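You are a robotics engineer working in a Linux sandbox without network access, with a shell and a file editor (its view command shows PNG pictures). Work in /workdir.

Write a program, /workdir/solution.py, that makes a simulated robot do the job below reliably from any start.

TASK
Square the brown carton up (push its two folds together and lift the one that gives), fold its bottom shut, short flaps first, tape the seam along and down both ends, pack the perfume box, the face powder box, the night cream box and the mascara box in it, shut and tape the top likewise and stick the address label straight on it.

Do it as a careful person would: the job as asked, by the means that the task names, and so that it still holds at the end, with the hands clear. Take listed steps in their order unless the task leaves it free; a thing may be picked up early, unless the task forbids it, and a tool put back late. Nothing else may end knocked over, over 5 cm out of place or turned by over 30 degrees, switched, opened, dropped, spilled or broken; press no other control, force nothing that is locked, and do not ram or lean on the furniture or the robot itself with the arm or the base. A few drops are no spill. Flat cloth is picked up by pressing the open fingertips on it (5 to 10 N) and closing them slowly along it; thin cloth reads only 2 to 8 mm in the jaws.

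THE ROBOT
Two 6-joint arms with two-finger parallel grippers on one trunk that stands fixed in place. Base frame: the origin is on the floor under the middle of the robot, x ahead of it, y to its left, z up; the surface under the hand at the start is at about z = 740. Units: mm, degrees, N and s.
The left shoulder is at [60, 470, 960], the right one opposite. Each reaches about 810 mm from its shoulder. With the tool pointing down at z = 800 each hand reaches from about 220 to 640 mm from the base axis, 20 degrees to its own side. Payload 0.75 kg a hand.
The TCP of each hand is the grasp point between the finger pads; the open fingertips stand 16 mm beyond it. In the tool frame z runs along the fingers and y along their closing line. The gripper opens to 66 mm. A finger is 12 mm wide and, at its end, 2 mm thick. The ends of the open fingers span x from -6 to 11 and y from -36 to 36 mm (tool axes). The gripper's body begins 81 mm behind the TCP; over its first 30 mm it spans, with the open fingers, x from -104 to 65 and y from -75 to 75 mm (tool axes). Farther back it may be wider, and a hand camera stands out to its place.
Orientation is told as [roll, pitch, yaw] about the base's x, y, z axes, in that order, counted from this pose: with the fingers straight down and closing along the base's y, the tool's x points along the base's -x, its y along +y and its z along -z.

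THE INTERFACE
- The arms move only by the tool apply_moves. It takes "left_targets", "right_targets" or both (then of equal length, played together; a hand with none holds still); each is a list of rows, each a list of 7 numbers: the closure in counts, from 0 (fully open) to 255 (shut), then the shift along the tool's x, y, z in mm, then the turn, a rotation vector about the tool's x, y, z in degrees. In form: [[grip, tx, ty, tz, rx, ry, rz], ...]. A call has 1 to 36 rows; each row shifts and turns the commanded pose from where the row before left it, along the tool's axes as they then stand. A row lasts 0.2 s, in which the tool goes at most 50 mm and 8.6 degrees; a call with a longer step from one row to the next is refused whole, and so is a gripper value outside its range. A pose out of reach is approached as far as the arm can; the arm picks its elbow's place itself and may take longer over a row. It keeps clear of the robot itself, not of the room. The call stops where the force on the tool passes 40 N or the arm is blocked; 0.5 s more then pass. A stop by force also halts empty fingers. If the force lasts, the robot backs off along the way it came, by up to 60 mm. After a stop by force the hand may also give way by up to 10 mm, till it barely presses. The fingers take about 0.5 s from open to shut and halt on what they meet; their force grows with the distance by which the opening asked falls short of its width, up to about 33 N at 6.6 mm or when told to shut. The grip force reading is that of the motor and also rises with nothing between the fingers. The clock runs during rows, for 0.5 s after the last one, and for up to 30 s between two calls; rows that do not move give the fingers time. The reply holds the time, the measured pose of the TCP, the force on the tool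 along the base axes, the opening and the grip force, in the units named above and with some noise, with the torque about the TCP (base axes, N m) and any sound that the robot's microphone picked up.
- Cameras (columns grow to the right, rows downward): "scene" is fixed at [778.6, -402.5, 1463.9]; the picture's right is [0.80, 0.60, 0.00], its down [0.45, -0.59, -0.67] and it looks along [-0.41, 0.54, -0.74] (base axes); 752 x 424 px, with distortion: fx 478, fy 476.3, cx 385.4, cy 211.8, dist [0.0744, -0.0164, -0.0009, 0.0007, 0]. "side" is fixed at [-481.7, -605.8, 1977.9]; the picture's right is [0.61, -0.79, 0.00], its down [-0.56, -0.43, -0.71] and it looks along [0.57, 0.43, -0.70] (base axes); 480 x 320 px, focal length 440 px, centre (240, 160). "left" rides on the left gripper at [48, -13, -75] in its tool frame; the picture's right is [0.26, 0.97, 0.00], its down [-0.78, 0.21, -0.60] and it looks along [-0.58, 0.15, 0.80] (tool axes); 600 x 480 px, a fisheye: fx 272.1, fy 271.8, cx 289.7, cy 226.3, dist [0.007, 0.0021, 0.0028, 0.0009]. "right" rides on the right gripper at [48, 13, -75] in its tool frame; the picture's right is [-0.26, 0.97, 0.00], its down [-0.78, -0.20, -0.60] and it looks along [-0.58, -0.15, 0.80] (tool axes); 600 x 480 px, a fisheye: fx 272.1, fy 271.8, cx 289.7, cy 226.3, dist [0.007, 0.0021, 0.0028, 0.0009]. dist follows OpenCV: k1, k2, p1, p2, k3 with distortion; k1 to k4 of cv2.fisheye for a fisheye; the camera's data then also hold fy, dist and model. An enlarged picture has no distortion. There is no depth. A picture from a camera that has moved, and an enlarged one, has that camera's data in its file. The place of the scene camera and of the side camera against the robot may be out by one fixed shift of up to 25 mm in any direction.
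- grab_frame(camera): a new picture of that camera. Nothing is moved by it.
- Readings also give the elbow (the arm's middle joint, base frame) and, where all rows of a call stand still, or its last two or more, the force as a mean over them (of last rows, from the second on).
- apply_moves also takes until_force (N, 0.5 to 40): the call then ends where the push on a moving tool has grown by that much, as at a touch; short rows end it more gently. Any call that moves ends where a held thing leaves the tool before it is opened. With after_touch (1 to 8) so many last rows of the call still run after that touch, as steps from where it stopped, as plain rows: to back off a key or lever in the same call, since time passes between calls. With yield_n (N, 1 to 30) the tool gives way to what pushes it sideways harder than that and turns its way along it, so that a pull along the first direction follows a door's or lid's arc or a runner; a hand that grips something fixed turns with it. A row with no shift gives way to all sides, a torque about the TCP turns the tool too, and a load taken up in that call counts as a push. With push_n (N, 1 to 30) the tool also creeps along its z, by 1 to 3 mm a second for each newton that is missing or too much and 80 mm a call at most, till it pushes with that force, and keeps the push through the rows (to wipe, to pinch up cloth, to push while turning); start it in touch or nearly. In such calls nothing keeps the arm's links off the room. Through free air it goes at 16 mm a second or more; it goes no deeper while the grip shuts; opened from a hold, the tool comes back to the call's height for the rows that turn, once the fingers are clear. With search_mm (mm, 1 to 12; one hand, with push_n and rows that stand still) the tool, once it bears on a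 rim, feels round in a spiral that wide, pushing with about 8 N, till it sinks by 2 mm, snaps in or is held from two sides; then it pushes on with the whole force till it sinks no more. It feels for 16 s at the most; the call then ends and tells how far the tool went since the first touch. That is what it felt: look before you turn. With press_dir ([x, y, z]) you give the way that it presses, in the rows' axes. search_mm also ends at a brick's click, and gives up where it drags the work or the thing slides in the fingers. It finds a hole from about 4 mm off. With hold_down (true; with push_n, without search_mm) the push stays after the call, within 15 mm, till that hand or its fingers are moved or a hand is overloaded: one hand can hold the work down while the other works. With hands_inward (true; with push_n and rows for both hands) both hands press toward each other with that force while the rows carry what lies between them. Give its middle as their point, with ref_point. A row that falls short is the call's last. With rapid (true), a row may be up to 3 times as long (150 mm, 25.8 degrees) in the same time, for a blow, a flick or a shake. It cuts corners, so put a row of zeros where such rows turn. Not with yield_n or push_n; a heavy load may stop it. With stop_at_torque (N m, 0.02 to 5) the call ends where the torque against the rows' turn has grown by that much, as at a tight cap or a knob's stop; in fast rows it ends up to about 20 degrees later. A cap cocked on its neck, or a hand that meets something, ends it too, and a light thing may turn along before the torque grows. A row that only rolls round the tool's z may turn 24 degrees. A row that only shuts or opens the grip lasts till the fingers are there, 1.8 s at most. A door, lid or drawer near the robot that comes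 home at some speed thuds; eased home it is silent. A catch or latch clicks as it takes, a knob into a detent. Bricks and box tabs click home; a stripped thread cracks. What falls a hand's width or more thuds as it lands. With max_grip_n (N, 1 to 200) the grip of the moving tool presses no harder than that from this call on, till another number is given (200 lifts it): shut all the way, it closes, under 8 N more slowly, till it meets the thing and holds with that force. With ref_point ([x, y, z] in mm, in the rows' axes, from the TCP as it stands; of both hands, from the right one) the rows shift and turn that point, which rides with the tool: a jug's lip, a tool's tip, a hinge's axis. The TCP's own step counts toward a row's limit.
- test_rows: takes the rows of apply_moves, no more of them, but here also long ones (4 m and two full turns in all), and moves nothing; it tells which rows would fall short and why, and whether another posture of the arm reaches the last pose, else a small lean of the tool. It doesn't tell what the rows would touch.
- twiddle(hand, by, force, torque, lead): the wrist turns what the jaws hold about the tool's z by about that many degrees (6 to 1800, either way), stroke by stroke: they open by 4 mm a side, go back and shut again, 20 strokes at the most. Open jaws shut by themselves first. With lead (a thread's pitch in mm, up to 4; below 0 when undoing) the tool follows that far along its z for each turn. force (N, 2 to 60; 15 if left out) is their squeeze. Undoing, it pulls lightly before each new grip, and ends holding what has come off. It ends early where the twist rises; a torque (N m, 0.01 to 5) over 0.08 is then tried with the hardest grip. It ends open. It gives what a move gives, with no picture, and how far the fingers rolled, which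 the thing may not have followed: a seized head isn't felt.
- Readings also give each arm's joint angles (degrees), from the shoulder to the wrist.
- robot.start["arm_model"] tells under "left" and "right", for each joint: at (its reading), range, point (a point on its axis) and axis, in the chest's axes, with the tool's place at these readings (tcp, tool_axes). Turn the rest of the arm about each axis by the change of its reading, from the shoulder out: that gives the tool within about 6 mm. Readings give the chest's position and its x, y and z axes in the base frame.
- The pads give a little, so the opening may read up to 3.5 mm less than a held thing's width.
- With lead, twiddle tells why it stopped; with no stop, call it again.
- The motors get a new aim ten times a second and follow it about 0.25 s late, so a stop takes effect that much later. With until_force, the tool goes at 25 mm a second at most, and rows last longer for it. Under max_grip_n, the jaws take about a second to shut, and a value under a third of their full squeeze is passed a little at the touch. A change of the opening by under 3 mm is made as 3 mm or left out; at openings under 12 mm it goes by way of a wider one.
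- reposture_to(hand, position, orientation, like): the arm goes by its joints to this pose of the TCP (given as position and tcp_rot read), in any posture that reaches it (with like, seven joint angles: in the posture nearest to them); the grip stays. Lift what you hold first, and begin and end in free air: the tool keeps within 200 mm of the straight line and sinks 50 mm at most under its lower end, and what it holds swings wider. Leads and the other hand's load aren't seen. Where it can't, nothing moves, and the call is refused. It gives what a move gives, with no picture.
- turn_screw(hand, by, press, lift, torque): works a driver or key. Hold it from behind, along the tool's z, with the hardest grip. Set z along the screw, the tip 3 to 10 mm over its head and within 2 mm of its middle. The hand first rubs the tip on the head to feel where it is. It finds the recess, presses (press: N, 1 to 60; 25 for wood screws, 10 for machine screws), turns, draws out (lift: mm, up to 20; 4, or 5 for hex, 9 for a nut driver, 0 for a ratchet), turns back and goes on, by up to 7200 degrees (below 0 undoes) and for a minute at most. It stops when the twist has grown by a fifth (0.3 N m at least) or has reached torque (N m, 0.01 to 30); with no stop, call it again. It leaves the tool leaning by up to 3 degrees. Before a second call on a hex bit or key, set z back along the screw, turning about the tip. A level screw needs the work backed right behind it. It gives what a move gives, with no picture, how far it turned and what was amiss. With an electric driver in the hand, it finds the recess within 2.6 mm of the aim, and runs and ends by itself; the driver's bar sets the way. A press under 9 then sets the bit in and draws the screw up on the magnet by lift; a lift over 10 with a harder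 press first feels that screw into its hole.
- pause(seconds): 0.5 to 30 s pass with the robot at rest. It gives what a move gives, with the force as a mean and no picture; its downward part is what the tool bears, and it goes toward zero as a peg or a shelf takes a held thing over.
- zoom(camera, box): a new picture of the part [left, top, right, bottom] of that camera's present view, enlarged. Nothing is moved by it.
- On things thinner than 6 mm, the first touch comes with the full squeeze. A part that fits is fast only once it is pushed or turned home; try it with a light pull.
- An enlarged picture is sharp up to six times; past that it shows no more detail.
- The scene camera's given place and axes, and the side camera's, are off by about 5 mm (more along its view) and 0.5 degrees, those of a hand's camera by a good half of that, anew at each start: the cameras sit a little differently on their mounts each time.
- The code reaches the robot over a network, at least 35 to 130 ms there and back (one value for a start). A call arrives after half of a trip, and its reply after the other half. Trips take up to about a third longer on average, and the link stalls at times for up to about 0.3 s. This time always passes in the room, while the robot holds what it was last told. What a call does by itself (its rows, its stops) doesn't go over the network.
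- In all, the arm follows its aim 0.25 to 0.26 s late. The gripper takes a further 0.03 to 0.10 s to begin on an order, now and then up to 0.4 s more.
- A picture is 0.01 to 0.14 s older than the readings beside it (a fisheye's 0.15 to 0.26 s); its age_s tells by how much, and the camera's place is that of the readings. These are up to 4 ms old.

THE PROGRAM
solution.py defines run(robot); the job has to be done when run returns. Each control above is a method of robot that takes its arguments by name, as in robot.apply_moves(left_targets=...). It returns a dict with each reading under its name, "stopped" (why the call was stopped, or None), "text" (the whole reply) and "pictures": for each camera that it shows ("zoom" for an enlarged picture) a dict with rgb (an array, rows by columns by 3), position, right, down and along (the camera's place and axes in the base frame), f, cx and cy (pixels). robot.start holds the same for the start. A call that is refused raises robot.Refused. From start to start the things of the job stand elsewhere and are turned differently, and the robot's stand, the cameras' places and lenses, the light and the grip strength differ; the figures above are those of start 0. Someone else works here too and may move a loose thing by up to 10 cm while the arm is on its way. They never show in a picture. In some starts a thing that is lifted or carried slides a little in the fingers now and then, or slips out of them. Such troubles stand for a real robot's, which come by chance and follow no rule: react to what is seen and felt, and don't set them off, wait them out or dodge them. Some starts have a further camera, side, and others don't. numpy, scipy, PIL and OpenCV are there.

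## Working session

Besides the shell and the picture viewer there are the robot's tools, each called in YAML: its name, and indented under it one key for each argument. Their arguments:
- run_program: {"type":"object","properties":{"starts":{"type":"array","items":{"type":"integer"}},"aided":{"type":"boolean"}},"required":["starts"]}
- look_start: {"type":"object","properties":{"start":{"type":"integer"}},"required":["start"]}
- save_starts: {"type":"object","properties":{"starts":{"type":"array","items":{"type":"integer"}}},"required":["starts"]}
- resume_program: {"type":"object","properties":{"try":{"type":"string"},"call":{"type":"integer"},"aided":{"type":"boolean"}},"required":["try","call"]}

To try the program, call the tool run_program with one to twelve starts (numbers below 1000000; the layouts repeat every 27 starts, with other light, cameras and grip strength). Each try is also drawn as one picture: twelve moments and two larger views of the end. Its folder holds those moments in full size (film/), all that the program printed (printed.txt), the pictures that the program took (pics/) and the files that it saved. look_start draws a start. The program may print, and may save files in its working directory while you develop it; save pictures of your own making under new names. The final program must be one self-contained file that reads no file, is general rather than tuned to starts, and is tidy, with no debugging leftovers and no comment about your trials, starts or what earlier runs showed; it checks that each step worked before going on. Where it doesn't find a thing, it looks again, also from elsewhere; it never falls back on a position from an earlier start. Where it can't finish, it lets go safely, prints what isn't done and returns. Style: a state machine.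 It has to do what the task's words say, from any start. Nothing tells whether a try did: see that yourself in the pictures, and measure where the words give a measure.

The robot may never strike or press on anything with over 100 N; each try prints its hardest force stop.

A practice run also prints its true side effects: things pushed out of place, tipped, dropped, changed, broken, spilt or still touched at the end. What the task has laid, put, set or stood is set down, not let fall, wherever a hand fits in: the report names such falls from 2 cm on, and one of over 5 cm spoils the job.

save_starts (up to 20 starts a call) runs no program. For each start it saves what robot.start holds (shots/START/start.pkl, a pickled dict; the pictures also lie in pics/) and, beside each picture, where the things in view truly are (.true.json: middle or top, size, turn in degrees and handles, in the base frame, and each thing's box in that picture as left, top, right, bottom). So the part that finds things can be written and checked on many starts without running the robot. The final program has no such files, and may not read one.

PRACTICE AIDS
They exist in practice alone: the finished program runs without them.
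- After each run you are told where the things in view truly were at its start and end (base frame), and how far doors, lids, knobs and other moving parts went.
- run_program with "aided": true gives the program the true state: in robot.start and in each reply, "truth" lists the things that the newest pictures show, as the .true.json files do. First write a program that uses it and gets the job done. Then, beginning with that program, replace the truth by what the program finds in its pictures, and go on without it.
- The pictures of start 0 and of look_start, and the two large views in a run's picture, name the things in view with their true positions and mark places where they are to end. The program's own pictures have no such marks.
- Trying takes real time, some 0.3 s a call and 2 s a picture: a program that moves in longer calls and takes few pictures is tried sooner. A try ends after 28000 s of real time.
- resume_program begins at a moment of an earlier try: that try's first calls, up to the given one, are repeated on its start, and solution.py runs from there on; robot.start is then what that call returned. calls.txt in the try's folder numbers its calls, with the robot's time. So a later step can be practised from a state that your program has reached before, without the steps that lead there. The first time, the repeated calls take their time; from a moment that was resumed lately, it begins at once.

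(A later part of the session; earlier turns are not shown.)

```bash
cd /workdir; sed -n 1,330p dev/p_6job.py
```

```text
# ---------------------------------------------------------------- the job

TRIES = 5      # of one state
BACK_TO = {"find_things": "survey", "clear": "search_box", "square": "check_square", "square_on": "check_square",
           "overbend": "check_square", "stand_up": "check_square", "hold_short_flaps": "fold_short_flaps",
           "trap_short_flaps": "fold_short_flaps", "fold_long_flaps": "press_left_flap", "shut_lid": "press_left_flap",
           "start_tape": "put_gun_back", "run_tape": "put_gun_back", "check_tape": "press_left_flap", "pack": "search_box",
           "lay_label": "take_label"}
"""Where the job is taken up again after a state has failed, if not at that state."""


class Job:
    """The state machine: each state does one step, checks it and names the next state."""

    def __init__(self, robot):
        self.rig = Rig(robot)
        self.left, self.right = self.rig.arms
        self.room = Room(self.rig)
        self.scout = Scout(self.rig, self.room)
        self.state = self.again = "survey"
        self.troubles, self.strokes = Counter(), 0
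        self.holding, self.taken = dict.fromkeys(self.rig.arms), {}
        self.boxes, self.sought, self.piles = {}, None, Counter()
        self.to_do = ["square the carton up", "shut and tape its bottom", *["pack the " + name for name in PACKING],
                      "shut and tape its top", "stick the label straight on it"]

    def advance(self):
        state = self.state
        self.room.leeway = 4 + 4 * self.troubles[state]
        try:
            self.state = getattr(self, state)()
        except (Trouble, self.rig.robot.Refused) as why:
            print("%s: %s" % (state, why))
            self.troubles[state] += 1
            if state != "back_off":
                self.again = BACK_TO.get(state, state) if self.troubles[state] < TRIES else "give_up"
            self.state = "back_off" if self.troubles["back_off"] + self.troubles["give_up"] < 2 * TRIES else "done"

    def tick(self, step):
        self.to_do = [other for other in self.to_do if other != step]
        self.troubles.clear()

    def back_off(self):
        """After a step that failed, put a box or the carton back and get the hands off the work, unless they are needed."""
        for arm in self.rig.arms:
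            name, held = self.holding[arm], arm.grip == SHUT and arm.width > 0.8
            if name == "gun" and held:
                self.rig.move(arm, arm.pose.shifted(max(TABLE + 330 - arm.pose.p[2], 0) * EZ), step=15)
            elif name in self.taken and held:
                self.put_back(arm)
            elif name not in ("lid", "right flap", "label"):
                if name in self.boxes:
                    self.note_box(self.boxes[name].at(place_of(arm.pose)))
                elif name:
                    self.room.blocks[name] = self.taken[name][1]
                self.holding[arm], self.room.carried[arm], arm.load = None, np.zeros((0, 4)), NO_LOAD
                if arm.pose.p[2] < TABLE + 260:
                    if arm.grip > 200:
                        self.rig.set_grip({arm: opening(arm.width + 14)})
                    ways = [way for way in (arm.pose.back(35), arm.pose.back(35).shifted(40 * EZ)) if arm.slack(way) > 3]
                    self.rig.move(arm, arm.goal, *ways, step=15)
        return self.again

    def put_back(self, arm):
        """Set what the hand holds down where it was taken."""
        name = self.holding[arm]
        hand, thing = self.taken[name]
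        self.room.enter(arm, [from_above(hand, 50)], None, tuple(self.room.blocks)[1:])
        self.rig.move(arm, hand, step=6)
        self.let_go(arm, arm.width + 14, hand.back(45))
        self.room.blocks[name] = thing

    def give_up(self):
        """Put the gun back, let go of the lid and get both hands clear."""
        self.put_gun_back()
        self.holding[self.right] = None
        self.back_off()
        return "finish"

    def finish(self):
        self.scout.park(*self.rig.arms)
        return "done"

    def take_up(self, arm, name, hand, height):
        """Lift the thing that the hand has gripped at this pose."""
        thing = self.room.blocks.pop(name)
        self.holding[arm], self.taken[name] = name, (hand, thing)
        self.room.carried[arm] = placed(hand.inv(), thinned(balls_of(getattr(thing, "blocks", [thing])), 18))
        self.rig.move(arm, hand.shifted(height * EZ), step=15)

    def let_go(self, arm, width, *ways, step=15):
        self.rig.set_grip({arm: opening(width)})
        self.holding[arm], self.room.carried[arm] = None, np.zeros((0, 4))
        self.rig.move(arm, *ways, step=step)

    # ---- finding out where things are

    def survey(self):
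        self.room.blocks.update(things=Block(Pose((700, 0, TABLE)), (1000, 3000, 200)),
                                poster=Block(Pose((880, 0, 900)), (400, 3000, 400)), wall=wall_beyond(620))
        round_carton, beside = self.scout.survey()
        self.flat, shares = calibrate(self.rig.arms, round_carton)
        print("flat", self.flat, shares.min())  # DEV
        for arm in self.rig.arms:
            arm.q_goal = arm.q + arm.offset
            if sum(s.arm is arm and share > 0.6 for s, share in zip(round_carton, shares)) < 6:
                raise Trouble("the pictures of the flat carton do not agree")
        self.sights = round_carton + beside
        for s in self.sights:
            s.place()
        return "find_things"

    def find_things(self):
        sights, blocks = self.sights, self.room.blocks
        edge, end = table_ends(sights)
        area = vec(edge + 8, end - 1080), vec(520, 1070)

        def sure(name, found, least):
            print(name, getattr(found[0], "place", found[0]), round(found[1], 2))  # DEV
            if found[1] < least:
                raise Trouble("the %s is not to be seen" % name)
            return found[0]

        self.gun = self.gun_home = lying(sure("tape gun", find_gun(sights, area), 0.3), GUN_Z)
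        self.label = sure("label", find_label(sights, area), 0.25)
        known = {"carton": flat_carton(lying(self.flat)), "gun": gun_blocks(self.gun), "feeder": feeder_blocks(self.label)}
        for name in BOXES:
            self.boxes[name] = sure(name, Box(name).found(sights, sum(known.values(), []), area), 0.4)
            known[name] = [self.boxes[name]]
        del blocks["things"], blocks["poster"]
        blocks.update(clutter=Clutter(sights, sum(known.values(), []), edge, end), gun=Group(known["gun"]),
                      feeder=Group(known["feeder"]), wall=wall_beyond(end))
        self.plan = Plan(self.rig, self.room, edge, self.flat, self.gun)
        blocks.update(self.boxes, carton=Group(known["carton"]))
        self.sights = []
        return "clear"

    def note_box(self, box):
        self.boxes[box.name] = self.room.blocks[box.name] = box

    @property
    def lies_flat(self):
        return "square the carton up" in self.to_do

    def search_box(self):
        """Look for the box last handled, round where it was and then all over the table; it may have fallen on its side."""
        blocks, name = self.room.blocks, self.sought
        last, then = self.boxes[name].foot.p, "clear" if self.lies_flat else "pack"
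        others = [box for box in self.boxes.values() if box.name != name] + blocks["gun"].blocks + blocks["feeder"].blocks
        others.append(blocks["clutter"])
        levels = [(TABLE, others + blocks["carton"].blocks)] + [(ON_FLAT, others)] * self.lies_flat
        blocks[name] = Block(Pose(last), (260, 260, 100))
        near = [last], (last[:2] - 170, vec(340, 340))
        all_over = [(x, y, TABLE) for y in (-220, 50, 300, 500) for x in (400, 560)], (vec(self.plan.edge, -400), vec(480, 1080))
        over_carton, sights = not self.lies_flat and np.abs(self.carton.inv() @ last)[:2].max() < 130, []
        for targets, area in (near, all_over):
            for target in targets:
                arm = self.left if target[1] > 30 else self.right
                with suppress(Trouble):
                    sights += self.scout.look_round([arm], target, ((10, 150), (35, 100), (35, -150)), 280)
            if not sights:
                continue
            finds = [Box(name, z=z, tipped=tipped).found(sights, taken, area) for z, taken in levels for tipped in (False, True)]
            print("   search", name, *["%s %.2f" % (b.place.round(), s) for b, s in finds])  # DEV
            finds = [(box, share) for box, share in finds if box.z == TABLE or blocks["carton"].distance(box.foot.p) < 10]
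            box, share = max(finds, key=lambda find: find[1] - 0.05 * find[0].tipped)
            if share > 0.42:
                self.note_box(box)
                return then
            if over_carton and self.note_packed(name, *self.scout.look_round([self.left], self.carton.p, ((15, 110),))):
                return then
        raise Trouble("the %s is not to be seen" % name)

    def measure_carton(self, sights, shape, guess, spread):
        """Fit the carton's shape to the pictures, and keep clear of it from now on."""
        x, share, error = fit(sights, shape, guess, spread, "card", (16, 10, 6, 3))
        print("   carton", x, round(share, 2), error)  # DEV
        if share < 0.75:
            x, share, error = fit(sights, shape, search_carton(sights, shape, guess), spread, "card", (16, 10, 6, 3))
            print("   carton searched", x, round(share, 2), error)  # DEV
        if share < 0.6 or error[:3].max() > 3:
            raise Trouble("the carton is not as it should be")
        self.room.blocks["carton"] = Group(shape(x))
        return x

    # ---- handling the boxes

    def reach_box(self, arm, box, paths, grip):
        """Go to the beginning of the best of these paths at a box and measure that anew; returns the path's number and the box."""
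        but = (box.name, "table", "carton") if self.lies_flat else (box.name, "table")
        rank = self.room.enter(arm, [[box.foot @ pose for pose in path] for path in paths], grip, but)
        seen, share = box.fitted([self.scout.shot(arm)])
        print("   box", box.name, seen.place - box.place, round(share, 2))  # DEV
        if share < 0.45:
            raise Trouble("the %s is not where it was" % box.name)
        self.note_box(seen)
        return rank, seen

    def take_box(self, arm, box, grips):
        """Pick a box up with the best of these grips; returns that one's number."""
        rank, box = self.reach_box(arm, box, [head_on(grip, 90) for grip in grips], opening(box.jaws))
        hand = box.foot @ grips[rank]
        self.rig.settle({arm: hand.back(38)})
        self.rig.move(arm, hand, step=10)
        self.rig.set_grip({arm: SHUT}, 12)
        self.check_held(arm, box)
        self.take_up(arm, box.name, hand, 50)
        return rank

    @staticmethod
    def check_held(arm, box):
        if not -6 < arm.width - box.size[1] < 3:
            raise Trouble("the %s is not in the %s hand" % (box.name, arm.name))

    def set_box(self, arm, box, grip, height=45.0):
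        """Set the held box down so that it is this one."""
        hand = box.foot @ grip
        self.room.enter(arm, [from_above(hand, height)], None)
        self.rig.settle({arm: hand.shifted(0.25 * height * EZ)}, 2.0)
        self.rig.move(arm, hand.shifted(-EZ), step=5)
        self.check_held(arm, box)
        self.let_go(arm, box.size[1] + 14, hand.back(25), hand.back(25).shifted((height - 15) * EZ))
        self.note_box(box)
        self.troubles.clear()

    def relay_place(self, box, grip):
        """Where on the flat carton the right hand can set a box so that the left one reaches it."""
        places = [place_of(lying(self.flat) @ lying((x, y, 0), 0)) * (1, 1, 0) + (0, 0, 90) for x in (-70, 0, 70) for y in range(-125, 126, 25)]
        return max((box.at(place, ON_FLAT) for place in places),
                   key=lambda b: min(self.right.slack(b.foot @ grip), self.left.slack(b.foot @ spun(box_grip(b, 30), 180))))

    def shove_box(self, arm, box, paths):
        """Draw or push a box that lies too far off, or too near something, to be gripped as it is."""
        rank, box = self.reach_box(arm, box, paths, SHUT)
        self.pushed = ([b for p, b in getattr(Plan, "tried", []) if p is paths[rank]] + [box.at(box.place + box.foot.R @ (paths[rank][-2].p - paths[rank][1].p))])[0]; print("   pushed to", self.pushed.place)  # DEV
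        above, *hands = [box.foot @ pose for pose in paths[rank]]
        self.rig.settle({arm: above.shifted(-20 * EZ)})
        self.rig.move(arm, *hands, step=6)

    def fetch(self, box):
        """Take a box one step toward a place where it can wait: shove it, hand it over or set it there; returns the next state."""
        left, right, self.sought = self.left, self.right, box.name
        room = {arm: self.plan.grip_room(arm, box) for arm in (left, right)}
        arm = left if room[left] > min(room[right], 6) else right
        if room[arm] < 0:
            arm = left if box.place[1] > 0 else right
        self.scout.park(right if arm is left else left)
        shoves = room[arm] < 0 and (self.plan.draws(arm, box) or self.plan.pushes(arm, box))
        if shoves:
            self.count_stroke("the %s does not budge" % box.name)
            self.shove_box(arm, box, shoves)
            return "search_box"
        facing = bearing(arm, box.place) - box.place[2]
        ways = list(product(box_grips(box), sorted(box.turns, key=lambda turn: abs(wrap(turn - facing)))))
        if arm is right:
            ways = [(grip, turn) for grip, turn in ways if arm.slack(self.relay_place(box, grip).foot @ grip) > 15]
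        grip, _ = ways[self.take_box(arm, box, [spun(*way) for way in ways])]
        self.set_box(arm, self.plan.waiting_place(box, grip) if arm is left else self.relay_place(box, grip), grip)
        return self.state

    def count_stroke(self, or_else):
        """Keep a step that is repeated till it has worked from going on for ever."""
        self.strokes += 1
        if self.strokes % 14 == 0:
            raise Trouble(or_else)

    def clear(self):
        """Move the boxes that are in the way or out of the left hand's reach."""
        for box in sorted(self.boxes.values(), key=lambda box: (-box.z, -box.place[1])):
            if box.z > TABLE or min(self.plan.waiting_room(box)) < 3:
                return self.fetch(box)
        self.strokes = 0
        return "drag"

    # ---- squaring the carton up

    def drag(self):
        """Slide the flat carton to where there is room to square it."""
        sights = self.scout.look_round(self.rig.arms, (*self.flat[:2], TABLE), [(25, 110)], 320)
        place = max((find_flat(s) for s in sights), key=lambda found: found[2])[0]
        self.flat = self.measure_carton(sights, lambda x: flat_carton(lying(x)), turn_to_slit(sights, place), (10, 10, 5))
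        stops = [end for _, end in self.plan.drag_legs(self.flat)]
        self.count_stroke("the flat carton does not follow the fingers")
        if np.abs((stops[-1] - self.flat) * (1, 1, 3)).max() < 3 + self.strokes:
            self.strokes = 0
            return "square"
        self.stroke(self.flat, next((stop for stop in stops if np.abs((stop - self.flat) * (1, 1, 3)).max() > 18), stops[-1]))
        return "drag"

    def stroke(self, start, end):
        """Press two fingertips on the flat carton and move it; a single one can only shift it."""
        rig, tracks = self.rig, {}
        offsets = {arm: drag_offset(arm, start, end) for arm in rig.arms}
        slack = {arm: drag_slack(arm, start, end) for arm in rig.arms}
        if min(slack.values()) < -1:
            offsets, end = {max(slack, key=slack.get): np.zeros(3)}, vec(*end[:2], start[2])
        for arm, offset in offsets.items():
            options = [dragging(arm, start, end, offset, lean) for lean in (13, 3)]
            tracks[arm] = options[self.room.enter(arm, [from_above(t[0], 40) + t[1:] for t in options], SHUT)]
        rig.move_all({arm: [track[0].shifted(4 * EZ)] for arm, track in tracks.items()}, 12)
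        rig.play({arm: track[:1] * 3 + track[1:] + track[-1:] for arm, track in tracks.items()},
                 pushes={arm: [(-newtons * EZ, TIP) for newtons in (2, 4, 5)] + sliding(track, 5) for arm, track in tracks.items()})
        print("   stroke", start, end, *[(arm.pose.p - track[-1].p, arm.force) for arm, track in tracks.items()])  # DEV
        self.flat, self.room.blocks["carton"] = end, Group(flat_carton(lying(end)))
        rig.move_all({arm: [track[-1].shifted(d * EZ) for d in (4, 40)] for arm, track in tracks.items()}, 15)

    def at_folds(self, key, **where):
        return {arm: lying(self.flat) @ pose for arm, pose in zip(self.rig.arms, squaring(key, **where))}

    def fold_tips(self):
        """How far along the flat carton both hands' fingertips are, and how high."""
        return vec([lying(self.flat).inv() @ arm.pose @ tip for arm, tip in zip(self.rig.arms, FOLD_TIPS)]).T[1:]

    def press_folds(self, keys, least=0.0, **where):
        harder = 1.3 if self.troubles["square"] else 1.0
        forces = [(0, -max(harder * key[1], least), -3) for key in keys], [(0, harder * key[1], -key[2]) for key in keys]
        self.rig.play({arm: [self.at_folds(key, **where)[arm] for key in keys] for arm in self.rig.arms},
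                      pushes={arm: [(lying(self.flat).R @ force, tip) for force in pushes]
                              for arm, pushes, tip in zip(self.rig.arms, forces, FOLD_TIPS)})

    def reach_folds(self, keys, jaws, **where):
        """Bring both hands to just above the carton's folds."""
        hands = self.at_folds(keys[0], **where)
        for arm, width in zip(hands, (0, jaws)):
            self.room.enter(arm, [from_above(hands[arm]) + [self.at_folds(key)[arm] for key in keys]], opening(width))
        self.rig.settle({arm: pose.shifted(14 * EZ) for arm, pose in hands.items()}, 1.5)
        self.room.blocks["carton"] = Group([block for shear in (2, 45, 90) for block in flat_carton(lying(self.flat), shear)])
        return hands
```

```bash
cd /workdir; sed -n 330,680p dev/p_6job.py
```

```text
        return hands

    def square(self):
        """Push the carton's folds together and lift the right one, till its walls have been past square."""
        rig, left, press, slack = self.rig, self.left, self.press_folds, (2, 0, *SQUARING[0][2:])
        outside = self.reach_folds(SQUARING, FOLD_JAWS, folds=(177, -176))
        rig.play({arm: sample(arm.goal, [pose] * 3, 4) for arm, pose in outside.items()},
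                 pushes={arm: (-6 * EZ, tip) for arm, tip in zip(rig.arms, FOLD_TIPS)})
        along, heights = self.fold_tips()
        if np.any(heights > (8, 13)):
            raise Trouble("a finger has landed on the carton")
        where = dict(rests=heights, folds=along[1] + vec(342, 0))
        for newtons in (3, 5, 7, 9, 11, 13):
            rig.move(left, self.at_folds(slack, **where)[left], step=2, push=(lying(self.flat).R @ (0, -newtons, -3), CORNER))
            if np.ptp(self.fold_tips()[0]) < 345:
                break
        press(stepped([slack, SQUARING[0]], 8), newtons + 1, **where)
        print("   met", newtons, where, *self.fold_tips())  # DEV
        where["folds"] = self.fold_tips()[0]
        if np.ptp(where["folds"]) < 330:
            raise Trouble("a finger has slipped off its fold")
        for keys in (SQUARING[:3], SQUARING[2:4]):
            press(stepped(keys, 6) + keys[-1:], **where)
        closer = np.ptp(where["folds"]) - np.hypot(*np.ptp(self.fold_tips(), axis=1))
        print("   closer", closer, self.fold_tips()[1])  # DEV
        if not 5 < closer < 24:
            press(stepped([SQUARING[3], SQUARING[0], slack], 8), **where)
            raise Trouble("the carton did not give")
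        press(stepped(SQUARING[3:], 5) + SQUARING[-1:], **where)
        return "overbend"

    def square_on(self):
        """Push a carton that stands half open on past square, with its lifted fold between the right fingers."""
        keys = [key for key in SQUARING if key[0] > self.shear + 5]
        keys.insert(0, (self.shear, 0, 0, *keys[0][3:]))
        self.reach_folds(keys, 26, folds=(178, -178))
        self.rig.move_all({arm: [pose] for arm, pose in self.at_folds(keys[0], folds=(175, -159)).items()}, 4)
        self.press_folds(stepped(keys, 6) + keys[-1:], folds=(175, -159))
        return "overbend"

    def overbend(self):
        """Let the left hand take the carton over from above and press it far past square, so that it springs back to it."""
        rig, left, right, frame, fold = self.rig, self.left, self.right, lying(self.flat), self.fold_tips()[0, 0]
        print("   top", *self.fold_tips())  # DEV

        def press(keys):
            rig.play({left: [frame @ overbending(key, fold) for key in keys]},
                     pushes={left: [(frame.R @ (0, along, -down), TIP) for _, along, down, _ in keys]})

        rig.move(left, *[frame @ pose for pose in round_the_top(fold)], step=15)
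        tell("L round")  # DEV
        press(stepped([(104, 0, 0, 25), (104, 0, 0, 0), OVERBENDING[0]], 4))
        tell("L on"); print("   hands", frame.inv() @ left.pose @ vec(10, 0, 16), frame.inv() @ right.pose @ FOLD_TIPS[1], left.force, right.force)  # DEV
        rig.move(right, right.goal.back(15), right.goal.back(60), step=10)
        tell("R off"); print("   hands", frame.inv() @ left.pose @ vec(10, 0, 16), frame.inv() @ right.pose @ FOLD_TIPS[1], left.force, right.force)  # DEV
        press(stepped(OVERBENDING[:4], 5))
        print("   over", frame.inv() @ left.pose @ vec(10, 0, 16))  # DEV
        press(stepped(OVERBENDING[3:], 5))
        return "check_square"

    def check_square(self):
        """Measure how far the lying carton stands open."""
        def shape(x):
            return carton_blocks(lying_middle(lying(x), x[3]), x[3], (x[4], 0, 0, 0))

        sights = self.scout.look_round(self.rig.arms, lying(self.flat) @ vec(0, 70, 70), [(30, 110), (50, 170, 30)], 320)
        spread = 12, 12, 6, 15, 3
        guess = max(((*self.flat, shear, 0) for shear in (85, 65, 45, 25, 2)), key=lambda x: fit(sights, shape, x, spread, "card", (16, 8, 3))[1])
        x = self.measure_carton(sights, shape, guess, spread)
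        self.flat, self.shear, self.flaps = x[:3], x[3], vec(x[4], 0, 0, 0)
        self.count_stroke("the carton does not stay square")
        return "drag" if self.shear < 10 else "square_on" if self.shear < 70 else "stand_up"

    def stand_up(self):
        """Take the carton by its upper bottom flap and stand it on its top flaps."""
        rig, right = self.rig, self.right
        grip, path = lifting(right, self.flat, self.shear, self.flaps[RIGHT])
        self.room.enter(right, [path], opening(36), ("carton", "table", "deck"))
        _, before, hand, _ = path
        rig.settle({right: before})
        rig.move(right, hand, step=10)
        rig.set_grip({right: SHUT})
        self.check_flap(right)
        self.take_up(right, "carton", hand, 130)
        self.carton = lying(self.plan.station, TABLE + ON_FLAPS)
        stood = self.carton @ grip
        self.room.enter(right, [from_above(stood, 90)], None)
        self.check_flap(right)
        tell('hanging')  # DEV
        rig.move(right, stood, step=8)
        self.let_go(right, 24, stood.shifted(50 * EZ))
        self.room.blocks["carton"] = Group(carton_blocks(self.carton))
        self.stance, self.flaps = Pose(ON_FLAPS * EZ), np.zeros(4)
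        self.tick("square the carton up")
        return "crease_flaps"

    @staticmethod
    def check_flap(arm):
        print("   flap", arm.width)  # DEV
        if not 0.8 < arm.width < 7:
            raise Trouble("the flap is not in the %s hand" % arm.name)

    # ---- shutting the carton

    @property
    def turned(self):
        """Whether the carton has been turned over, so that its top flaps are the open ones."""
        return self.stance.p[2] < ON_FLAPS

    def see_carton(self, arms, views=((30, 110), (55, 170, 30)), down=()):
        """Measure where the carton is and how its flaps stand, some of which should be down; returns the pictures."""
        down = np.isin(ALL_FLAPS, down)
        sights = self.scout.look_round(arms, self.carton @ (30 * EZ), views, 330)
        x = self.measure_carton(sights, lambda x: carton_blocks(lying(x) @ self.stance, x[3], x[4:], [90 * self.turned] * 4),
                                (*place_of(self.carton @ self.stance.inv()), self.shear, *np.where(down, 90, self.flaps)),
                                (10, 10, 5, 3, *np.where(down, 3, 12)))
        self.carton, self.shear, self.flaps = lying(x) @ self.stance, x[3], np.where(down, self.flaps, x[4:])
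        check_carton(self)  # DEV
        if np.any(x[4:][down] < 80):
            raise Trouble("the flaps are not down")
        return sights

    def press(self, rows):
        """Play rows of a pose and a push of the fingertips, both in the carton's frame."""
        self.rig.play({arm: [self.carton @ pose for pose, _ in steps] for arm, steps in rows.items()},
                      pushes={arm: [(self.carton.R @ force, TIP) for _, force in steps] for arm, steps in rows.items()})

    def enter(self, arm, poses, grip):
        """Go to the first of these poses of the carton's frame, so that the arm can follow them all."""
        self.room.enter(arm, [[self.carton @ pose for pose in poses]], grip)

    def enter_any(self, arm, path, choices, grip):
        """The same for the path of the first choice that suits the arm; returns that choice."""
        return choices[self.room.enter(arm, [[self.carton @ pose for pose in path(choice)] for choice in choices], grip)]

    def move(self, arm, *poses, **options):
        self.rig.move(arm, *[self.carton @ pose for pose in poses], **options)

    def push_flap(self, arm, hand, which, start, end, newtons):
        """Push a flap on, with as much force as it takes, while the other hand's grip bears the sideways push; returns the force."""
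        holder = self.right if arm is self.left else self.left
        angles = [*np.linspace(start, end, int(abs(end - start) / 9) + 2), end]
        for leg in zip(angles, angles[1:]):
            tips = [self.carton @ hand(angle) for angle in np.linspace(*leg, 3)[1:]]
            way = self.carton.R @ into_flap(which, leg[1], 1.0)
            self.rig.play({arm: tips, holder: [holder.goal]},
                          pushes={arm: (newtons * way, TIP), holder: (newtons * way * (-1, -1, 0), holder.goal.inv() @ tips[-1] @ TIP)})
            behind = arm.goal @ TIP - arm.pose @ TIP + (holder.pose.p - holder.goal.p) * (1, 1, 0)
            print(" %d:%.1f(%d,%d)" % (leg[1], newtons, (arm.goal @ TIP - arm.pose @ TIP) @ way, (holder.pose.p - holder.goal.p) @ way), end="")  # DEV
            newtons = np.clip(newtons + behind @ way / 6, -14, 14)
        return newtons

    @staticmethod
    def check_arrived(or_else, *arms):
        if any(arm.pose.gap(arm.goal)[0] > 14 for arm in arms):
            raise Trouble(or_else)

    def note_flaps(self, *angles):
        self.flaps = vec(angles)
        self.room.blocks["carton"] = Group(carton_blocks(self.carton, self.shear, angles, [90 * self.turned] * 4))

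    def crease_flaps(self):
        """Bend each short flap between the fingers; a push on them as they are would shear the carton flat."""
        rig, left = self.rig, self.left
        self.see_carton(rig.arms)
        for which in (NEAR, FAR):
            if self.flaps[which] > SPRUNG - 5:
                continue
            angles = np.r_[np.linspace(self.flaps[which], CREASED, 9), np.linspace(CREASED, SPRUNG, 4)]
            grips = [creasing(which, angle, self.shear) for angle in angles]
            self.enter(left, [grips[0].back(55), *grips, grips[-1].back(55)], opening(40))
            self.move(left, grips[0], step=10)
            rig.set_grip({left: SHUT})
            self.check_flap(left)
            self.carton = lying(self.plan.station, self.carton.p[2]) @ Pose(6 * EX * (not self.turned))      # folding draws the empty one back
            self.move(left, grips[0], step=5, turn=2)
            self.press({left: [(grip, -2 * EZ) for grip in grips]})
            report(self, "creased")  # DEV
            self.let_go(left, 26, self.carton @ grips[-1].back(55))
            self.note_flaps(*np.where(np.arange(4) == which, SPRUNG, self.flaps))
        return "fold_short_flaps"

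    def fold_short_flaps(self):
        """Fold both short flaps at once."""
        rig, left, right = self.rig, self.left, self.right
        self.see_carton(rig.arms)
        self.carton, self.shear = self.carton @ Pose(R=rot((self.shear - 90) / 2 * EZ)), 90.0
        hands = {left: (FAR, on_far_flap, OPEN), right: (NEAR, on_near_flap, SHUT)}
        keys = {}
        for arm, (which, hand, grip) in hands.items():
            start = self.flaps[which]
            self.enter(arm, from_above(hand(start, 22), 45) + [hand(a) for a in (start, 50, 105)], grip)
            self.move(arm, hand(start, 22), step=15)
            keys[arm] = [(start, 8, 0), (start, 0, 0), *[(max(a, start), 0, n) for a, n in FOLDING]]
        rig.settle({arm: self.carton @ hand(self.flaps[which], 8) for arm, (which, hand, _) in hands.items()}, 1.5)
        self.press({arm: [(hand(angle, off), into_flap(which, angle, newtons)) for angle, off, newtons in stepped(keys[arm], 4)]
                    for arm, (which, hand, _) in hands.items()})
        report(self, "short")  # DEV
        self.flaps[[FAR, NEAR]] = HALF_OPEN
        return "hold_short_flaps"

    def hold_short_flaps(self):
        """Slide the left hand along till it has a finger on each short flap, which frees the right one."""
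        left, right, back = self.left, self.right, 0.0
        holding = [(on_near_flap(100), vec(1, 0, -3.5))]

        def overlaps():
            edges = flap_edges(self.scout.shot(left), Pose(left.pose @ TIP, self.carton.R))
            print("   edges", edges)  # DEV
            return 35 - edges * (-1, 1)

        for _ in range(5):
            ahead = np.clip(np.nan_to_num(overlaps()[1] - 5), -20, 20)
            if abs(ahead) < 1.5:
                break
            self.press({left: [(on_far_flap(88, 0, back + t * ahead), -vec(np.sign(ahead), 0, 1)) for t in np.linspace(0, 1, 8)], right: holding})
            back += ahead
        self.press({left: [(on_far_flap(92, 0, back), -down * EZ) for down in (1, 2, 3, 4)]})
        self.move(right, on_near_flap(92, 12), on_near_flap(92, 12).back(70), step=12)
        report(self, "R off")  # DEV
        if not np.all(np.abs(overlaps() - 5) < 9):
            raise Trouble("a short flap has come up")
        self.carton = self.carton.shifted(self.carton.R @ ((13 - back) * EX))
        self.see_carton([right], down=(FAR, NEAR))
        return "trap_short_flaps"

    def trap_short_flaps(self):
        """Fold the right flap far enough to keep the short ones down."""
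        rig, left, right = self.rig, self.left, self.right
        start = self.flaps[RIGHT]

        def path(lean):
            return head_on(flap_grip(RIGHT, start, lean=lean), 65) + [flap_grip(RIGHT, angle, lean=lean) for angle in (38, TRAPPING)]

        self.lean = self.enter_any(right, path, (60, 55, 50, 45, 65, 70), opening(30))
        self.move(right, path(self.lean)[1], step=10)
        rig.set_grip({right: SHUT})
        self.check_flap(right)
        self.bend_right_flap(start, TRAPPING)
        report(self, "right 65")  # DEV
        self.check_flap(right)
        rig.move(left, left.goal.shifted(15 * EZ), left.goal.shifted(95 * EZ), step=12)
        self.note_flaps(AJAR, 88, self.flaps[LEFT], 88)
        return "fold_long_flaps"

    def bend_right_flap(self, start, end):
        self.move(self.right, *[flap_grip(RIGHT, angle, lean=self.lean) for angle in np.linspace(start, end, 8)], turn=3)

    def reach_left_flap(self):
        """Bring the left hand up to the left flap; returns that flap's angle."""
        start = self.flaps[LEFT]
        self.enter(self.left, from_above(on_left_flap(start, 30), 45) + [on_left_flap(a) for a in (start, 50, 90)], SHUT)
        self.move(self.left, on_left_flap(start, 30), step=15)
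        self.move(self.left, on_left_flap(start), step=5)
        return start

    def fold_long_flaps(self):
        """Fold the left flap down, while the right hand steadies the carton by the right one and makes way with it."""
        left, right = self.left, self.right
        start = self.reach_left_flap()
        newtons = self.push_flap(left, on_left_flap, LEFT, start, max(start, 30), 2.0 if self.turned else 5.0)
        report(self, "left")  # DEV
        self.check_arrived("the left flap does not give", left)
        self.bend_right_flap(TRAPPING, 38)
        self.push_flap(left, on_left_flap, LEFT, max(start, 30), 80, newtons)
        self.press({left: [(on_left_flap(angle), -7 * EZ) for angle in (83, 87, 90)], right: [(self.carton.inv() @ right.goal, 0 * EZ)]})
        report(self, "left")  # DEV
        self.check_arrived("the left flap does not go down", left)
        self.flaps[LEFT] = HALF_OPEN
        self.carton = self.carton.shifted((right.pose.p - right.goal.p) * (1, 1, 0))
        self.let_go(right, 18, right.goal.back(70))
        report(self, "R out")  # DEV
        self.note_flaps(AJAR, 90, HALF_OPEN, 90)
        return "shut_lid"

    def press_left_flap(self):
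        """Press the left flap down again, after the long flaps have been let go without tape on them."""
        self.see_carton(self.rig.arms, down=(FAR, NEAR))
        if self.flaps[LEFT] < 25:
            self.flaps[RIGHT] = AJAR
            return "trap_short_flaps"
        keys = stepped([(self.reach_left_flap(), 0), (90, 2), (90, 7)], 6)
        self.press({self.left: [(on_left_flap(angle), -newtons * EZ) for angle, newtons in keys]})
        return "shut_lid"

    def shut_lid(self):
        """Push the right flap down and hold both long flaps with the right hand."""
        rig, left, right = self.rig, self.left, self.right

        def path(along):
            return [straddling(22, along).back(30), *[straddling(angle, along) for angle in (22, 45, 70, 90)], self.beside_seam]

        along = self.enter_any(right, path, (50, 35, 20), OPEN)
        self.move(right, straddling(22, along), step=12)
        keys = stepped([(22, 0), (45, 1), (70, 6), (90, 14), (90, 14)], 5)
        self.press({right: [(straddling(angle, along), -newtons * EZ) for angle, newtons in keys]})
        self.flaps[RIGHT] = max(self.flaps[RIGHT], HALF_OPEN)
        self.check_arrived("the flaps do not go down", right)
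        if np.abs((self.plan.station - place_of(self.carton)) * (1, 1, 3)).max() > 20:
            self.slide_to_station()
        rig.move(left, left.goal.back(20), left.goal.back(70), step=15)
        report(self, "held")  # DEV
        self.see_carton([left], ((30, 110), (55, 170, 30), (45, 60, -30)), ALL_FLAPS)
        self.holding[right] = "lid"
        return "take_gun"

    def slide_to_station(self):
        """Bring a carton that has strayed back to its place, by the two hands that press on its lid."""
        frames = [lying(x, self.carton.p[2]) for x in np.linspace(place_of(self.carton), self.plan.station, 16)]
        tracks = {arm: [frame @ self.carton.inv() @ arm.goal for frame in frames] for arm in self.rig.arms}
        self.rig.play(tracks, pushes={arm: sliding(tracks[arm], down) + [(-down * EZ, TIP)] for arm, down in zip(tracks, (7, 14))})
        self.carton = frames[-1]

    @property
    def beside_seam(self):
        """Where the right hand can hold the carton while the gun runs over it."""
        return next((pose for pose in map(beside_seam, (10, -10, -30)) if self.right.slack(self.carton @ pose) > 15), beside_seam(-50))

    # ---- taping

    def note_gun(self, pose):
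        self.gun, self.room.blocks["gun"] = pose, Group(gun_blocks(pose))

    def take_gun(self):
        """Grip the tape gun as it lies, roll it upright and see how it sits in the fingers."""
        rig, left = self.rig, self.left
        for _ in range(3):
            hands = [gun @ GUN_GRIP for gun in gun_rising(self.gun, self.plan.slide(self.gun)) + [gun_aloft(self.gun)]]
            self.room.enter(left, [from_above(hands[0], 110) + hands[1:]], opening(58), ("gun", "table", "clutter"))
            place, share, _ = fit_gun([self.scout.shot(left)], place_of(self.gun))
            print("   gun", place - place_of(self.gun), round(share, 2))  # DEV
            if share > 0.5:
                break
            self.search_gun()
        else:
            raise Trouble("the tape gun does not stay in sight")
        self.note_gun(lying(place, GUN_Z))
        hands = [gun @ GUN_GRIP for gun in gun_rising(self.gun, self.plan.slide(self.gun)) + [gun_aloft(self.gun)]]
        rig.settle({left: hands[0].shifted(52 * EZ)})
        rig.move(left, hands[0], step=10)
        for force in (12, 200):
            rig.set_grip({left: SHUT}, force)
        self.check_gun()
        self.take_up(left, "gun", hands[0], 0)
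        rig.play({left: hands[1:16]})
        left.load = GUN_LOAD
        rig.move(left, *hands[16:], step=18, turn=5)
        self.slip = np.zeros(6)
        self.see_gun()
        return "start_tape"
```

```bash
cd /workdir; sed -n 680,995p dev/p_6job.py
```

```text
    def search_gun(self):
        sights = self.scout.look_round([self.left], self.gun @ vec(90, 0, 0), ((10, 150), (30, 100), (25, -150)), 330)
        place, share = find_gun(sights, (self.gun.p[:2] - 150, vec(450, 350)))
        if share < 0.3:
            raise Trouble("the tape gun is not to be seen")
        self.gun_home = lying(place, GUN_Z)
        self.note_gun(self.gun_home)

    def has_gun(self):
        return 17 < self.left.width < 34

    def check_gun(self):
        if not self.has_gun():
            raise Trouble("the tape gun is not in the hand")

    @property
    def gun_grip(self):
        """The hand's pose on the gun; making up for all of its cocking would pry the fingers open."""
        return slipped(np.r_[self.slip[:5], np.clip(self.slip[5], -4, 4)])

    def gun_hand(self, gun):
        """The hand's pose for this pose of the gun on the carton; where the arm cannot manage that, the gun goes a little askew."""
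        left = self.left
        hands = [self.carton @ gun @ Pose().turned(angle * EY, ROLLER) @ self.gun_grip for angle in sorted(range(-24, 25, 2), key=abs)]
        return next((hand for hand in hands if np.hypot(*left.wrist(hand)[:2]) < GUN_REACH and left.ik(hand, left.q_goal)[1] < 1), hands[0])

    def see_gun(self):
        """Measure how the gun sits in the fingers."""
        self.check_gun()
        sight, hand, best = self.scout.shot(self.left), self.left.pose, (0.5, self.slip)
        for turn, shift in product((0, -8, 8, -16, 16), (0, 4, -4)):
            x, share, _ = fit([sight], lambda x: gun_reds(hand @ slipped(x).inv()), self.slip * (1, 0, 1, 0, 1, 1) + (0, 0, shift, 0, turn, 0),
                              (3, 0.7, 3, 1.2, 6, 4), "reddish", (10, 6, 3, 2), 4.0, "not reddish")
            if share > best[0]:
                best = share, x
            if share > 0.82:
                break
        self.slip = best[1]; self.share = best[0]

    def roll(self, *keys, step=5.0, axes=EY):
        """Take the gun's roller through these keys, steering it along these axes; returns where it has got to."""
        left = self.left
        for *place, along, up in keys:
            gun = gun_at(*place, self.swing).shifted(self.steering)
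            self.rig.move(left, self.gun_hand(gun), step=step, turn=3,
                          push=(self.carton.R @ (along * cross(gun.R[:, 2], EZ) + up * EZ), self.gun_grip.inv() @ ROLLER))
            self.see_gun()
            reached, meant = (self.carton.inv() @ hand @ slipped(self.slip).inv() @ ROLLER for hand in (left.pose, left.goal))
            self.steering += 0.6 * axes * (np.clip(meant - reached, -13, 13) - self.steering)
            gunrep(self, vec(*place, along, up).round())  # DEV
        return reached

    def start_tape(self):
        """Lay the tape up the near end and onto the lid; it rips off the roll as it is laid, and snaps where a strip ends."""
        rig, left, right = self.rig, self.left, self.right
        paths = {swing: [self.gun_hand(gun_at(*key, swing)) for key in TAPING] for swing in (2, 5, 8, 11)}
        self.swing = next((swing for swing, path in paths.items() if left.courses(path)), max(paths))
        self.room.enter(left, [paths[self.swing]], None, ("carton", "table", "clutter"))
        rig.move(right, right.goal, push=(-14 * EZ, TIP))
        self.see_gun()
        self.steering = np.zeros(3)
        rig.move(left, self.gun_hand(gun_at(*TAPING[1], self.swing)), step=12)
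        rig.settle({left: left.goal}, 1.5)
        self.roll(*AGAINST_THE_END)
        rig.heard.clear()
        self.roll(UP_THE_END[0])
        del rig.heard["snap"]      # of the scrap laid as the roller came against the wall
        self.roll(*UP_THE_END[1:])
        caught = rig.heard["rip"]
        self.roll(*ONTO_THE_LID)
        if not caught or rig.heard["snap"] and self.troubles["start_tape"] < 2:
            raise Trouble("the tape has not caught")
        return "run_tape"

    def run_tape(self):
        """With the right hand beside the seam, lay the tape along it and down the far end, and cut it."""
        rig, left, right = self.rig, self.left, self.right
        self.holding[right], beside = "right flap", self.beside_seam
        rig.move(right, right.goal.shifted(15 * EZ), step=5)
        self.move(right, beside.shifted(15 * EZ), beside.shifted(10 * EZ), step=15)
        self.press({right: [(beside.shifted(up * EZ), -newtons * EZ) for up, newtons in stepped([(10, 0), (0, 0), (0, 18)], 3)]})
        higher = np.clip(self.roll(*ALONG_THE_SEAM[:-1], step=7, axes=EX + EY)[2] - TOP, -8, 5)      # than the lid was thought to be
        self.roll(ALONG_THE_SEAM[-1], step=7)
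        self.steering[[0, 2]] = 0, higher
        self.roll(OVER_THE_EDGE[0], step=4)
        while self.roll(*OVER_THE_EDGE[1:], step=4)[2] > TOP + higher - 15 and self.steering[0] < 20:
            self.steering[0] += 8      # the roller is still on the lid
        for depth in range(11, 70, 7):
            if self.roll((ENDS, LID - depth, 20, -7, -1.5), step=3)[2] < LID + higher - LEG + 5:
                break
        self.steering[2] += max(LEG - 6 - depth, 0)
        self.roll(*CUTTING)
        rig.move(left, self.gun_hand(gun_at(ENDS + 40, LID + 60, 60)), step=15)
        print("   heard", rig.heard)  # DEV
        return "put_gun_back"

    def put_gun_back(self):
        """Roll the gun down onto its side where it was found."""
        rig, left, gun = self.rig, self.left, self.gun_home
        then = "take_gun" if self.holding[self.right] == "lid" else "check_tape"
        if self.holding[left] != "gun":
            return then
        self.see_gun()
        guns = [gun_aloft(gun)] + gun_rising(gun, self.plan.slide(gun))[::-1]
        paths = [[off_the_table(pose @ self.gun_grip.toward(GUN_GRIP, share)) for pose in guns] for share in (0, 0.5, 1)]
        hands = paths[self.room.enter(left, paths, None, ("table", "clutter"))]
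        rig.move(left, hands[1].shifted(10 * EZ), *hands[2:8], step=18, turn=5)
        left.load = NO_LOAD
        rig.play({left: hands[8:]})
        self.let_go(left, 50, hands[-1].shifted(80 * EZ))
        self.note_gun(gun)
        return then

    def check_tape(self):
        """Let go of the carton and see whether the tape runs all the way; if not, the seam is taped again."""
        if self.holding[self.right]:
            above = self.right.goal.shifted(20 * EZ)
            self.let_go(self.right, 66, above, above.back(60), step=12)
        sights = self.see_carton(self.rig.arms, down=ALL_FLAPS)
        with suppress(Trouble):
            sights += self.scout.look_round([self.left], self.carton @ vec(LENGTH / 2, 0, 20), ((50, 50, 150),), 200)
        near_end, seam, far_end = np.split(tape_shown(sights, self.carton, LEG - 10), (4, -4))
        if seam.any():
            self.flaps[:] = 90
        if near_end.all() and seam.all() and far_end.all():
            self.tick("shut and tape its " + ("top" if self.turned else "bottom"))
        elif self.troubles["check_tape"] < 2 or not seam.any():
            raise Trouble("the tape does not run all the way")
        return "take_label" if self.turned else "tip_over"

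    # ---- turning the carton over and packing it

    def tip_over(self):
        """Take the carton between both hands and lay it on its far end."""
        rig = self.rig
        self.see_carton(rig.arms, ((30, 110),))
        start = place_of(self.carton)
        frames = [lying(start + share * (self.plan.turning - start)) @ tipping(share) for share in np.linspace(0, 1, 33)]
        along = next((x for x in (-57, -48, -39) if self.left.entries([frames[0] @ tongs(self.left, 35, x)])), -30)
        for arm in rig.arms:
            self.room.enter(arm, [[frames[0] @ tongs(arm, 22, along), *[frame @ tongs(arm, 0, along) for frame in frames[::4]]]], opening(48))
        rig.settle({arm: frames[0] @ tongs(arm, 8, along) for arm in rig.arms}, 1.5)

        def carry(steps):
            rig.play({arm: [frame @ tongs(arm, off, along) for frame, off, _ in steps] for arm in rig.arms},
                     pushes={arm: [(-arm.side * newtons * frame.R[:, 1], TIP) for frame, _, newtons in steps] for arm in rig.arms})

        carry([(frames[0], *key) for key in stepped([(8, 0), (0, 0), (0, 12)], 4)])
        print("   tongs", [frames[0].inv() @ arm.pose @ TIP for arm in rig.arms])  # DEV
        if abs(np.linalg.norm(self.left.pose @ TIP - self.right.pose @ TIP) - WIDTH - 2 * CARD) > 12:
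            raise Trouble("the carton is not between the hands")
        carry([(frame, 0, 12) for frame in frames + frames[-1:]])
        print("   tongs", [frames[-1].inv() @ arm.pose @ TIP for arm in rig.arms])  # DEV
        carry([(frames[-1], *key) for key in stepped([(0, 12), (0, 0), (22, 0)], 4)])
        self.stance = righting(0)
        self.carton = lying(self.plan.turning) @ self.stance
        self.note_flaps(0, 0, 0, 0)
        return "set_upright"

    def set_upright(self):
        """Take the carton by a top flap and stand it on its bottom."""
        rig, left = self.rig, self.left
        self.see_carton(rig.arms, ((30, 110), (45, 170, 30)))
        start, grip = place_of(self.carton @ self.stance.inv()), righting_grip(self.flaps[LEFT])
        hands = [lying(start + share * (self.plan.station - start)) @ righting(share) @ grip for share in np.linspace(0, 1, 33)]
        self.room.enter(left, [[hands[0].back(50), *hands[::4]]], opening(40))
        rig.move(left, hands[0], step=10)
        rig.set_grip({left: SHUT})
        self.check_flap(left)
        rig.play({left: hands})
        self.check_flap(left)
        self.stance = Pose(ON_BOTTOM * EZ)
        self.carton = lying(self.plan.station) @ self.stance
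        self.move(left, grip, push=(-2 * EZ, TIP))
        report(self, "upright")  # DEV
        self.note_flaps(*self.flaps)
        self.spread_flaps()
        return "pack"

    def spread_flaps(self):
        """Bend both long flaps outward, to make room for the hand; the left hand has hold of the left one."""
        left, right, start = self.left, self.right, self.flaps[RIGHT]
        self.enter(right, from_above(spreading(start, 18), 55) + [spreading(angle) for angle in (start, WIDE, SPREAD)], SHUT)
        self.move(right, spreading(start, 18), step=12)
        self.move(right, spreading(start), step=4)
        self.push_flap(right, spreading, RIGHT, start, SPREAD, -5.0)
        report(self, "right out")  # DEV
        self.press({left: [(righting_grip(angle), -2 * EZ) for angle in np.linspace(self.flaps[LEFT], SPREAD - 10, 18)]})
        report(self, "left out")  # DEV
        easing = np.linspace(0, 1, 10)
        self.press({left: [(righting_grip(angle), 0 * EZ) for angle in SPREAD + easing * (WIDE - SPREAD)],
                    right: [(spreading(SPREAD + t * (WIDE - SPREAD), 12 * t), 0 * EZ) for t in easing]})
        self.move(right, spreading(WIDE, 12).shifted(50 * EZ), step=12)
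        self.let_go(left, 30, self.carton @ righting_grip(WIDE).back(70))
        self.note_flaps(WIDE, 0, WIDE, 0)

    def pack(self):
        """Put the next box into the carton."""
        name = self.sought = next((name for name in PACKING if name in self.boxes), None)
        if name is None:
            return "crease_flaps"
        box, along = self.boxes[name], PACKING[name][0]
        if not self.piles:
            self.see_carton(self.rig.arms)
        if self.plan.packing_room(box) < -3:
            self.count_stroke("there is no room to take the " + name)
            return self.fetch(box)
        foot = self.carton @ Pose((along, 0, FLOOR + max(self.piles[along], 17 - box.size[2] / 2)))
        self.take_box(self.left, box, [packing_grip(box, turn) for turn in box.turns])
        self.set_box(self.left, box.at(place_of(foot), foot.p[2]), packing_grip(box), self.carton.p[2] + 135 - foot.p[2])
        if not self.note_packed(name, self.scout.shot(self.left)):
            raise Trouble("the %s is not in the carton" % name)
        return "pack"

    def note_packed(self, name, sight):
        """Whether the picture shows this box inside the carton; if so, it is ticked off."""
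        box, inside = self.boxes[name], self.carton @ level((-85, -55), (170, 110), 4.0, 0)
        shown = sight.shows(box.colour, inside) * (sight.pick(sight.hidden, sight.project(inside)) == 0)
        print("   inside", name, round(16 * shown.sum() / box.size[0] / box.size[1], 2))  # DEV
        if 4.0 ** 2 * shown.sum() < 0.5 * box.size[0] * box.size[1]:
            return False
        self.piles[PACKING[name][0]] += box.size[2]
        del self.boxes[name], self.room.blocks[name]
        self.tick("pack the " + name)
        return True

    # ---- the label

    def see_label(self):
        """Measure where the label hangs off its feeder, which may have been moved."""
        middle = vec(*self.label[:2], LABEL_Z)
        sights = self.scout.look_round([self.right], middle, ((15, 150), (30, 100)), 230)
        place, share, _ = fit_label(sights, self.label)
        print("   label", place - self.label, round(share, 2))  # DEV
        if share < 0.4:
            sights += self.scout.look_round([self.right], middle, ((10, 150), (35, 100), (35, -150), (35, 40)), 300)
            place, share = find_label(sights, (middle[:2] - 170, vec(340, 340)))
        if share < 0.25:
            raise Trouble("the label is not to be seen")
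        self.label = place
        self.room.blocks["feeder"] = Group(feeder_blocks(place))

    def take_label(self):
        """Pinch the edge of the label that stands off the feeder, and peel it up."""
        rig, right = self.rig, self.right
        if self.holding[right]:
            return "lay_label"
        self.see_label()
        label = lying(self.label, LABEL_Z)
        ways = [(lean, *way) for way in product((0, 20, -20), (1, -1)) for lean in (18, 26)
                if right.courses([self.carton @ hand for hand in labelling(label_grip(0, *way))])]
        paths = [[*head_on(label @ label_grip(*way), 50), label @ label_grip(*way, 45)] for way in ways]
        rank = self.room.enter(right, paths, opening(24), ("feeder",))
        self.label_grip, (_, hand, lifted) = label_grip(0, *ways[rank][1:]), paths[rank]
        rig.settle({right: hand.back(25)})
        rig.move(right, hand, step=6)
        rig.set_grip({right: SHUT})
        rig.move(right, hand.shifted(10 * EZ), step=3)
        rig.move(right, lifted, step=6)
        self.holding[right], self.room.carried[right] = "label", placed(hand.inv(), balls_of([Block(label, LABEL)]))
        return "lay_label"

    def lay_label(self):
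        """Lay the label's far edge on the lid, press it on with the left hand and slide the right one out."""
        rig, left, right = self.rig, self.left, self.right
        hands = labelling(self.label_grip)
        self.enter(right, hands, None)
        rig.settle({right: self.carton @ hands[1]})
        held = right.pose @ self.label_grip.inv()
        sights = self.scout.look_round([left], held.p, ((20, 60), (25, 120)), 220)
        x, share, _ = fit(sights, lambda x: [Block(held @ Pose(x[:3], rot(x[3:])), LABEL)], np.zeros(6), (4, 4, 2, 2, 8, 10),
                          "white", (12, 6, 3), 3.0, "not white")
        print("   label in hand", x, round(share, 2))  # DEV
        if share < 0.3:
            self.holding[right] = None
            raise Trouble("the label is not in the hand")
        _, over, down, out = labelling(lying(x[[0, 1, 5]], 0).inv() @ self.label_grip)
        rig.settle({right: self.carton @ over})
        self.move(right, down, step=3)
        self.swing = self.enter_any(left, lambda swing: [on_label(-10, height, swing) for height in (60, 0)], (0, 15, 30, 45), opening(36))
        self.dab(-10, 36)
        self.let_go(right, 6, self.carton @ out, step=4)
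        return "press_label"

    def dab(self, along, width):
        """Press the label on with both left fingertips, this far apart."""
        left = self.left
        self.rig.move(left, left.goal.shifted(max(self.carton.p[2] + LID + 28 - left.goal.p[2], 0) * EZ), step=5)
        self.rig.set_grip({left: opening(width)})
        self.rig.settle({left: self.carton @ on_label(along, 12, self.swing)}, 1.5)
        self.press({left: [(on_label(along, up, self.swing), -newtons * EZ) for up, newtons in stepped([(12, 0), (0, 0), (0, 10)], 4)]})

    def press_label(self):
        for along, width in ((2, 36), (14, 36), (-12, 14), (3, 14), (18, 14)):
            self.dab(along, width)
        self.move(self.left, on_label(along, 50, self.swing), step=10)
        return "check_label"

    def check_label(self):
        goal = self.carton @ LABEL_PLACE
        self.scout.park(self.right)
        sights = self.scout.look_round([self.left], goal.p, ((15, 60), (20, 130)), 220)
        place, share, _ = fit_label(sights, place_of(goal), goal.p[2], (14, 7, 3))
        print("   label on lid", place - place_of(goal), round(share, 2)); labelrep(self, "end")  # DEV
        if share < 0.6 or abs(place[2] - place_of(goal)[2]) > 6:
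            raise Trouble("the label does not lie straight on the lid")
        self.tick("stick the label straight on it")
        return "finish"


def run(robot):
    job = Job(robot)
    while job.state != "done":
        job.advance()
    print("Not done: " + "; ".join(job.to_do) if job.to_do else "The carton is packed, taped and labelled.")
```

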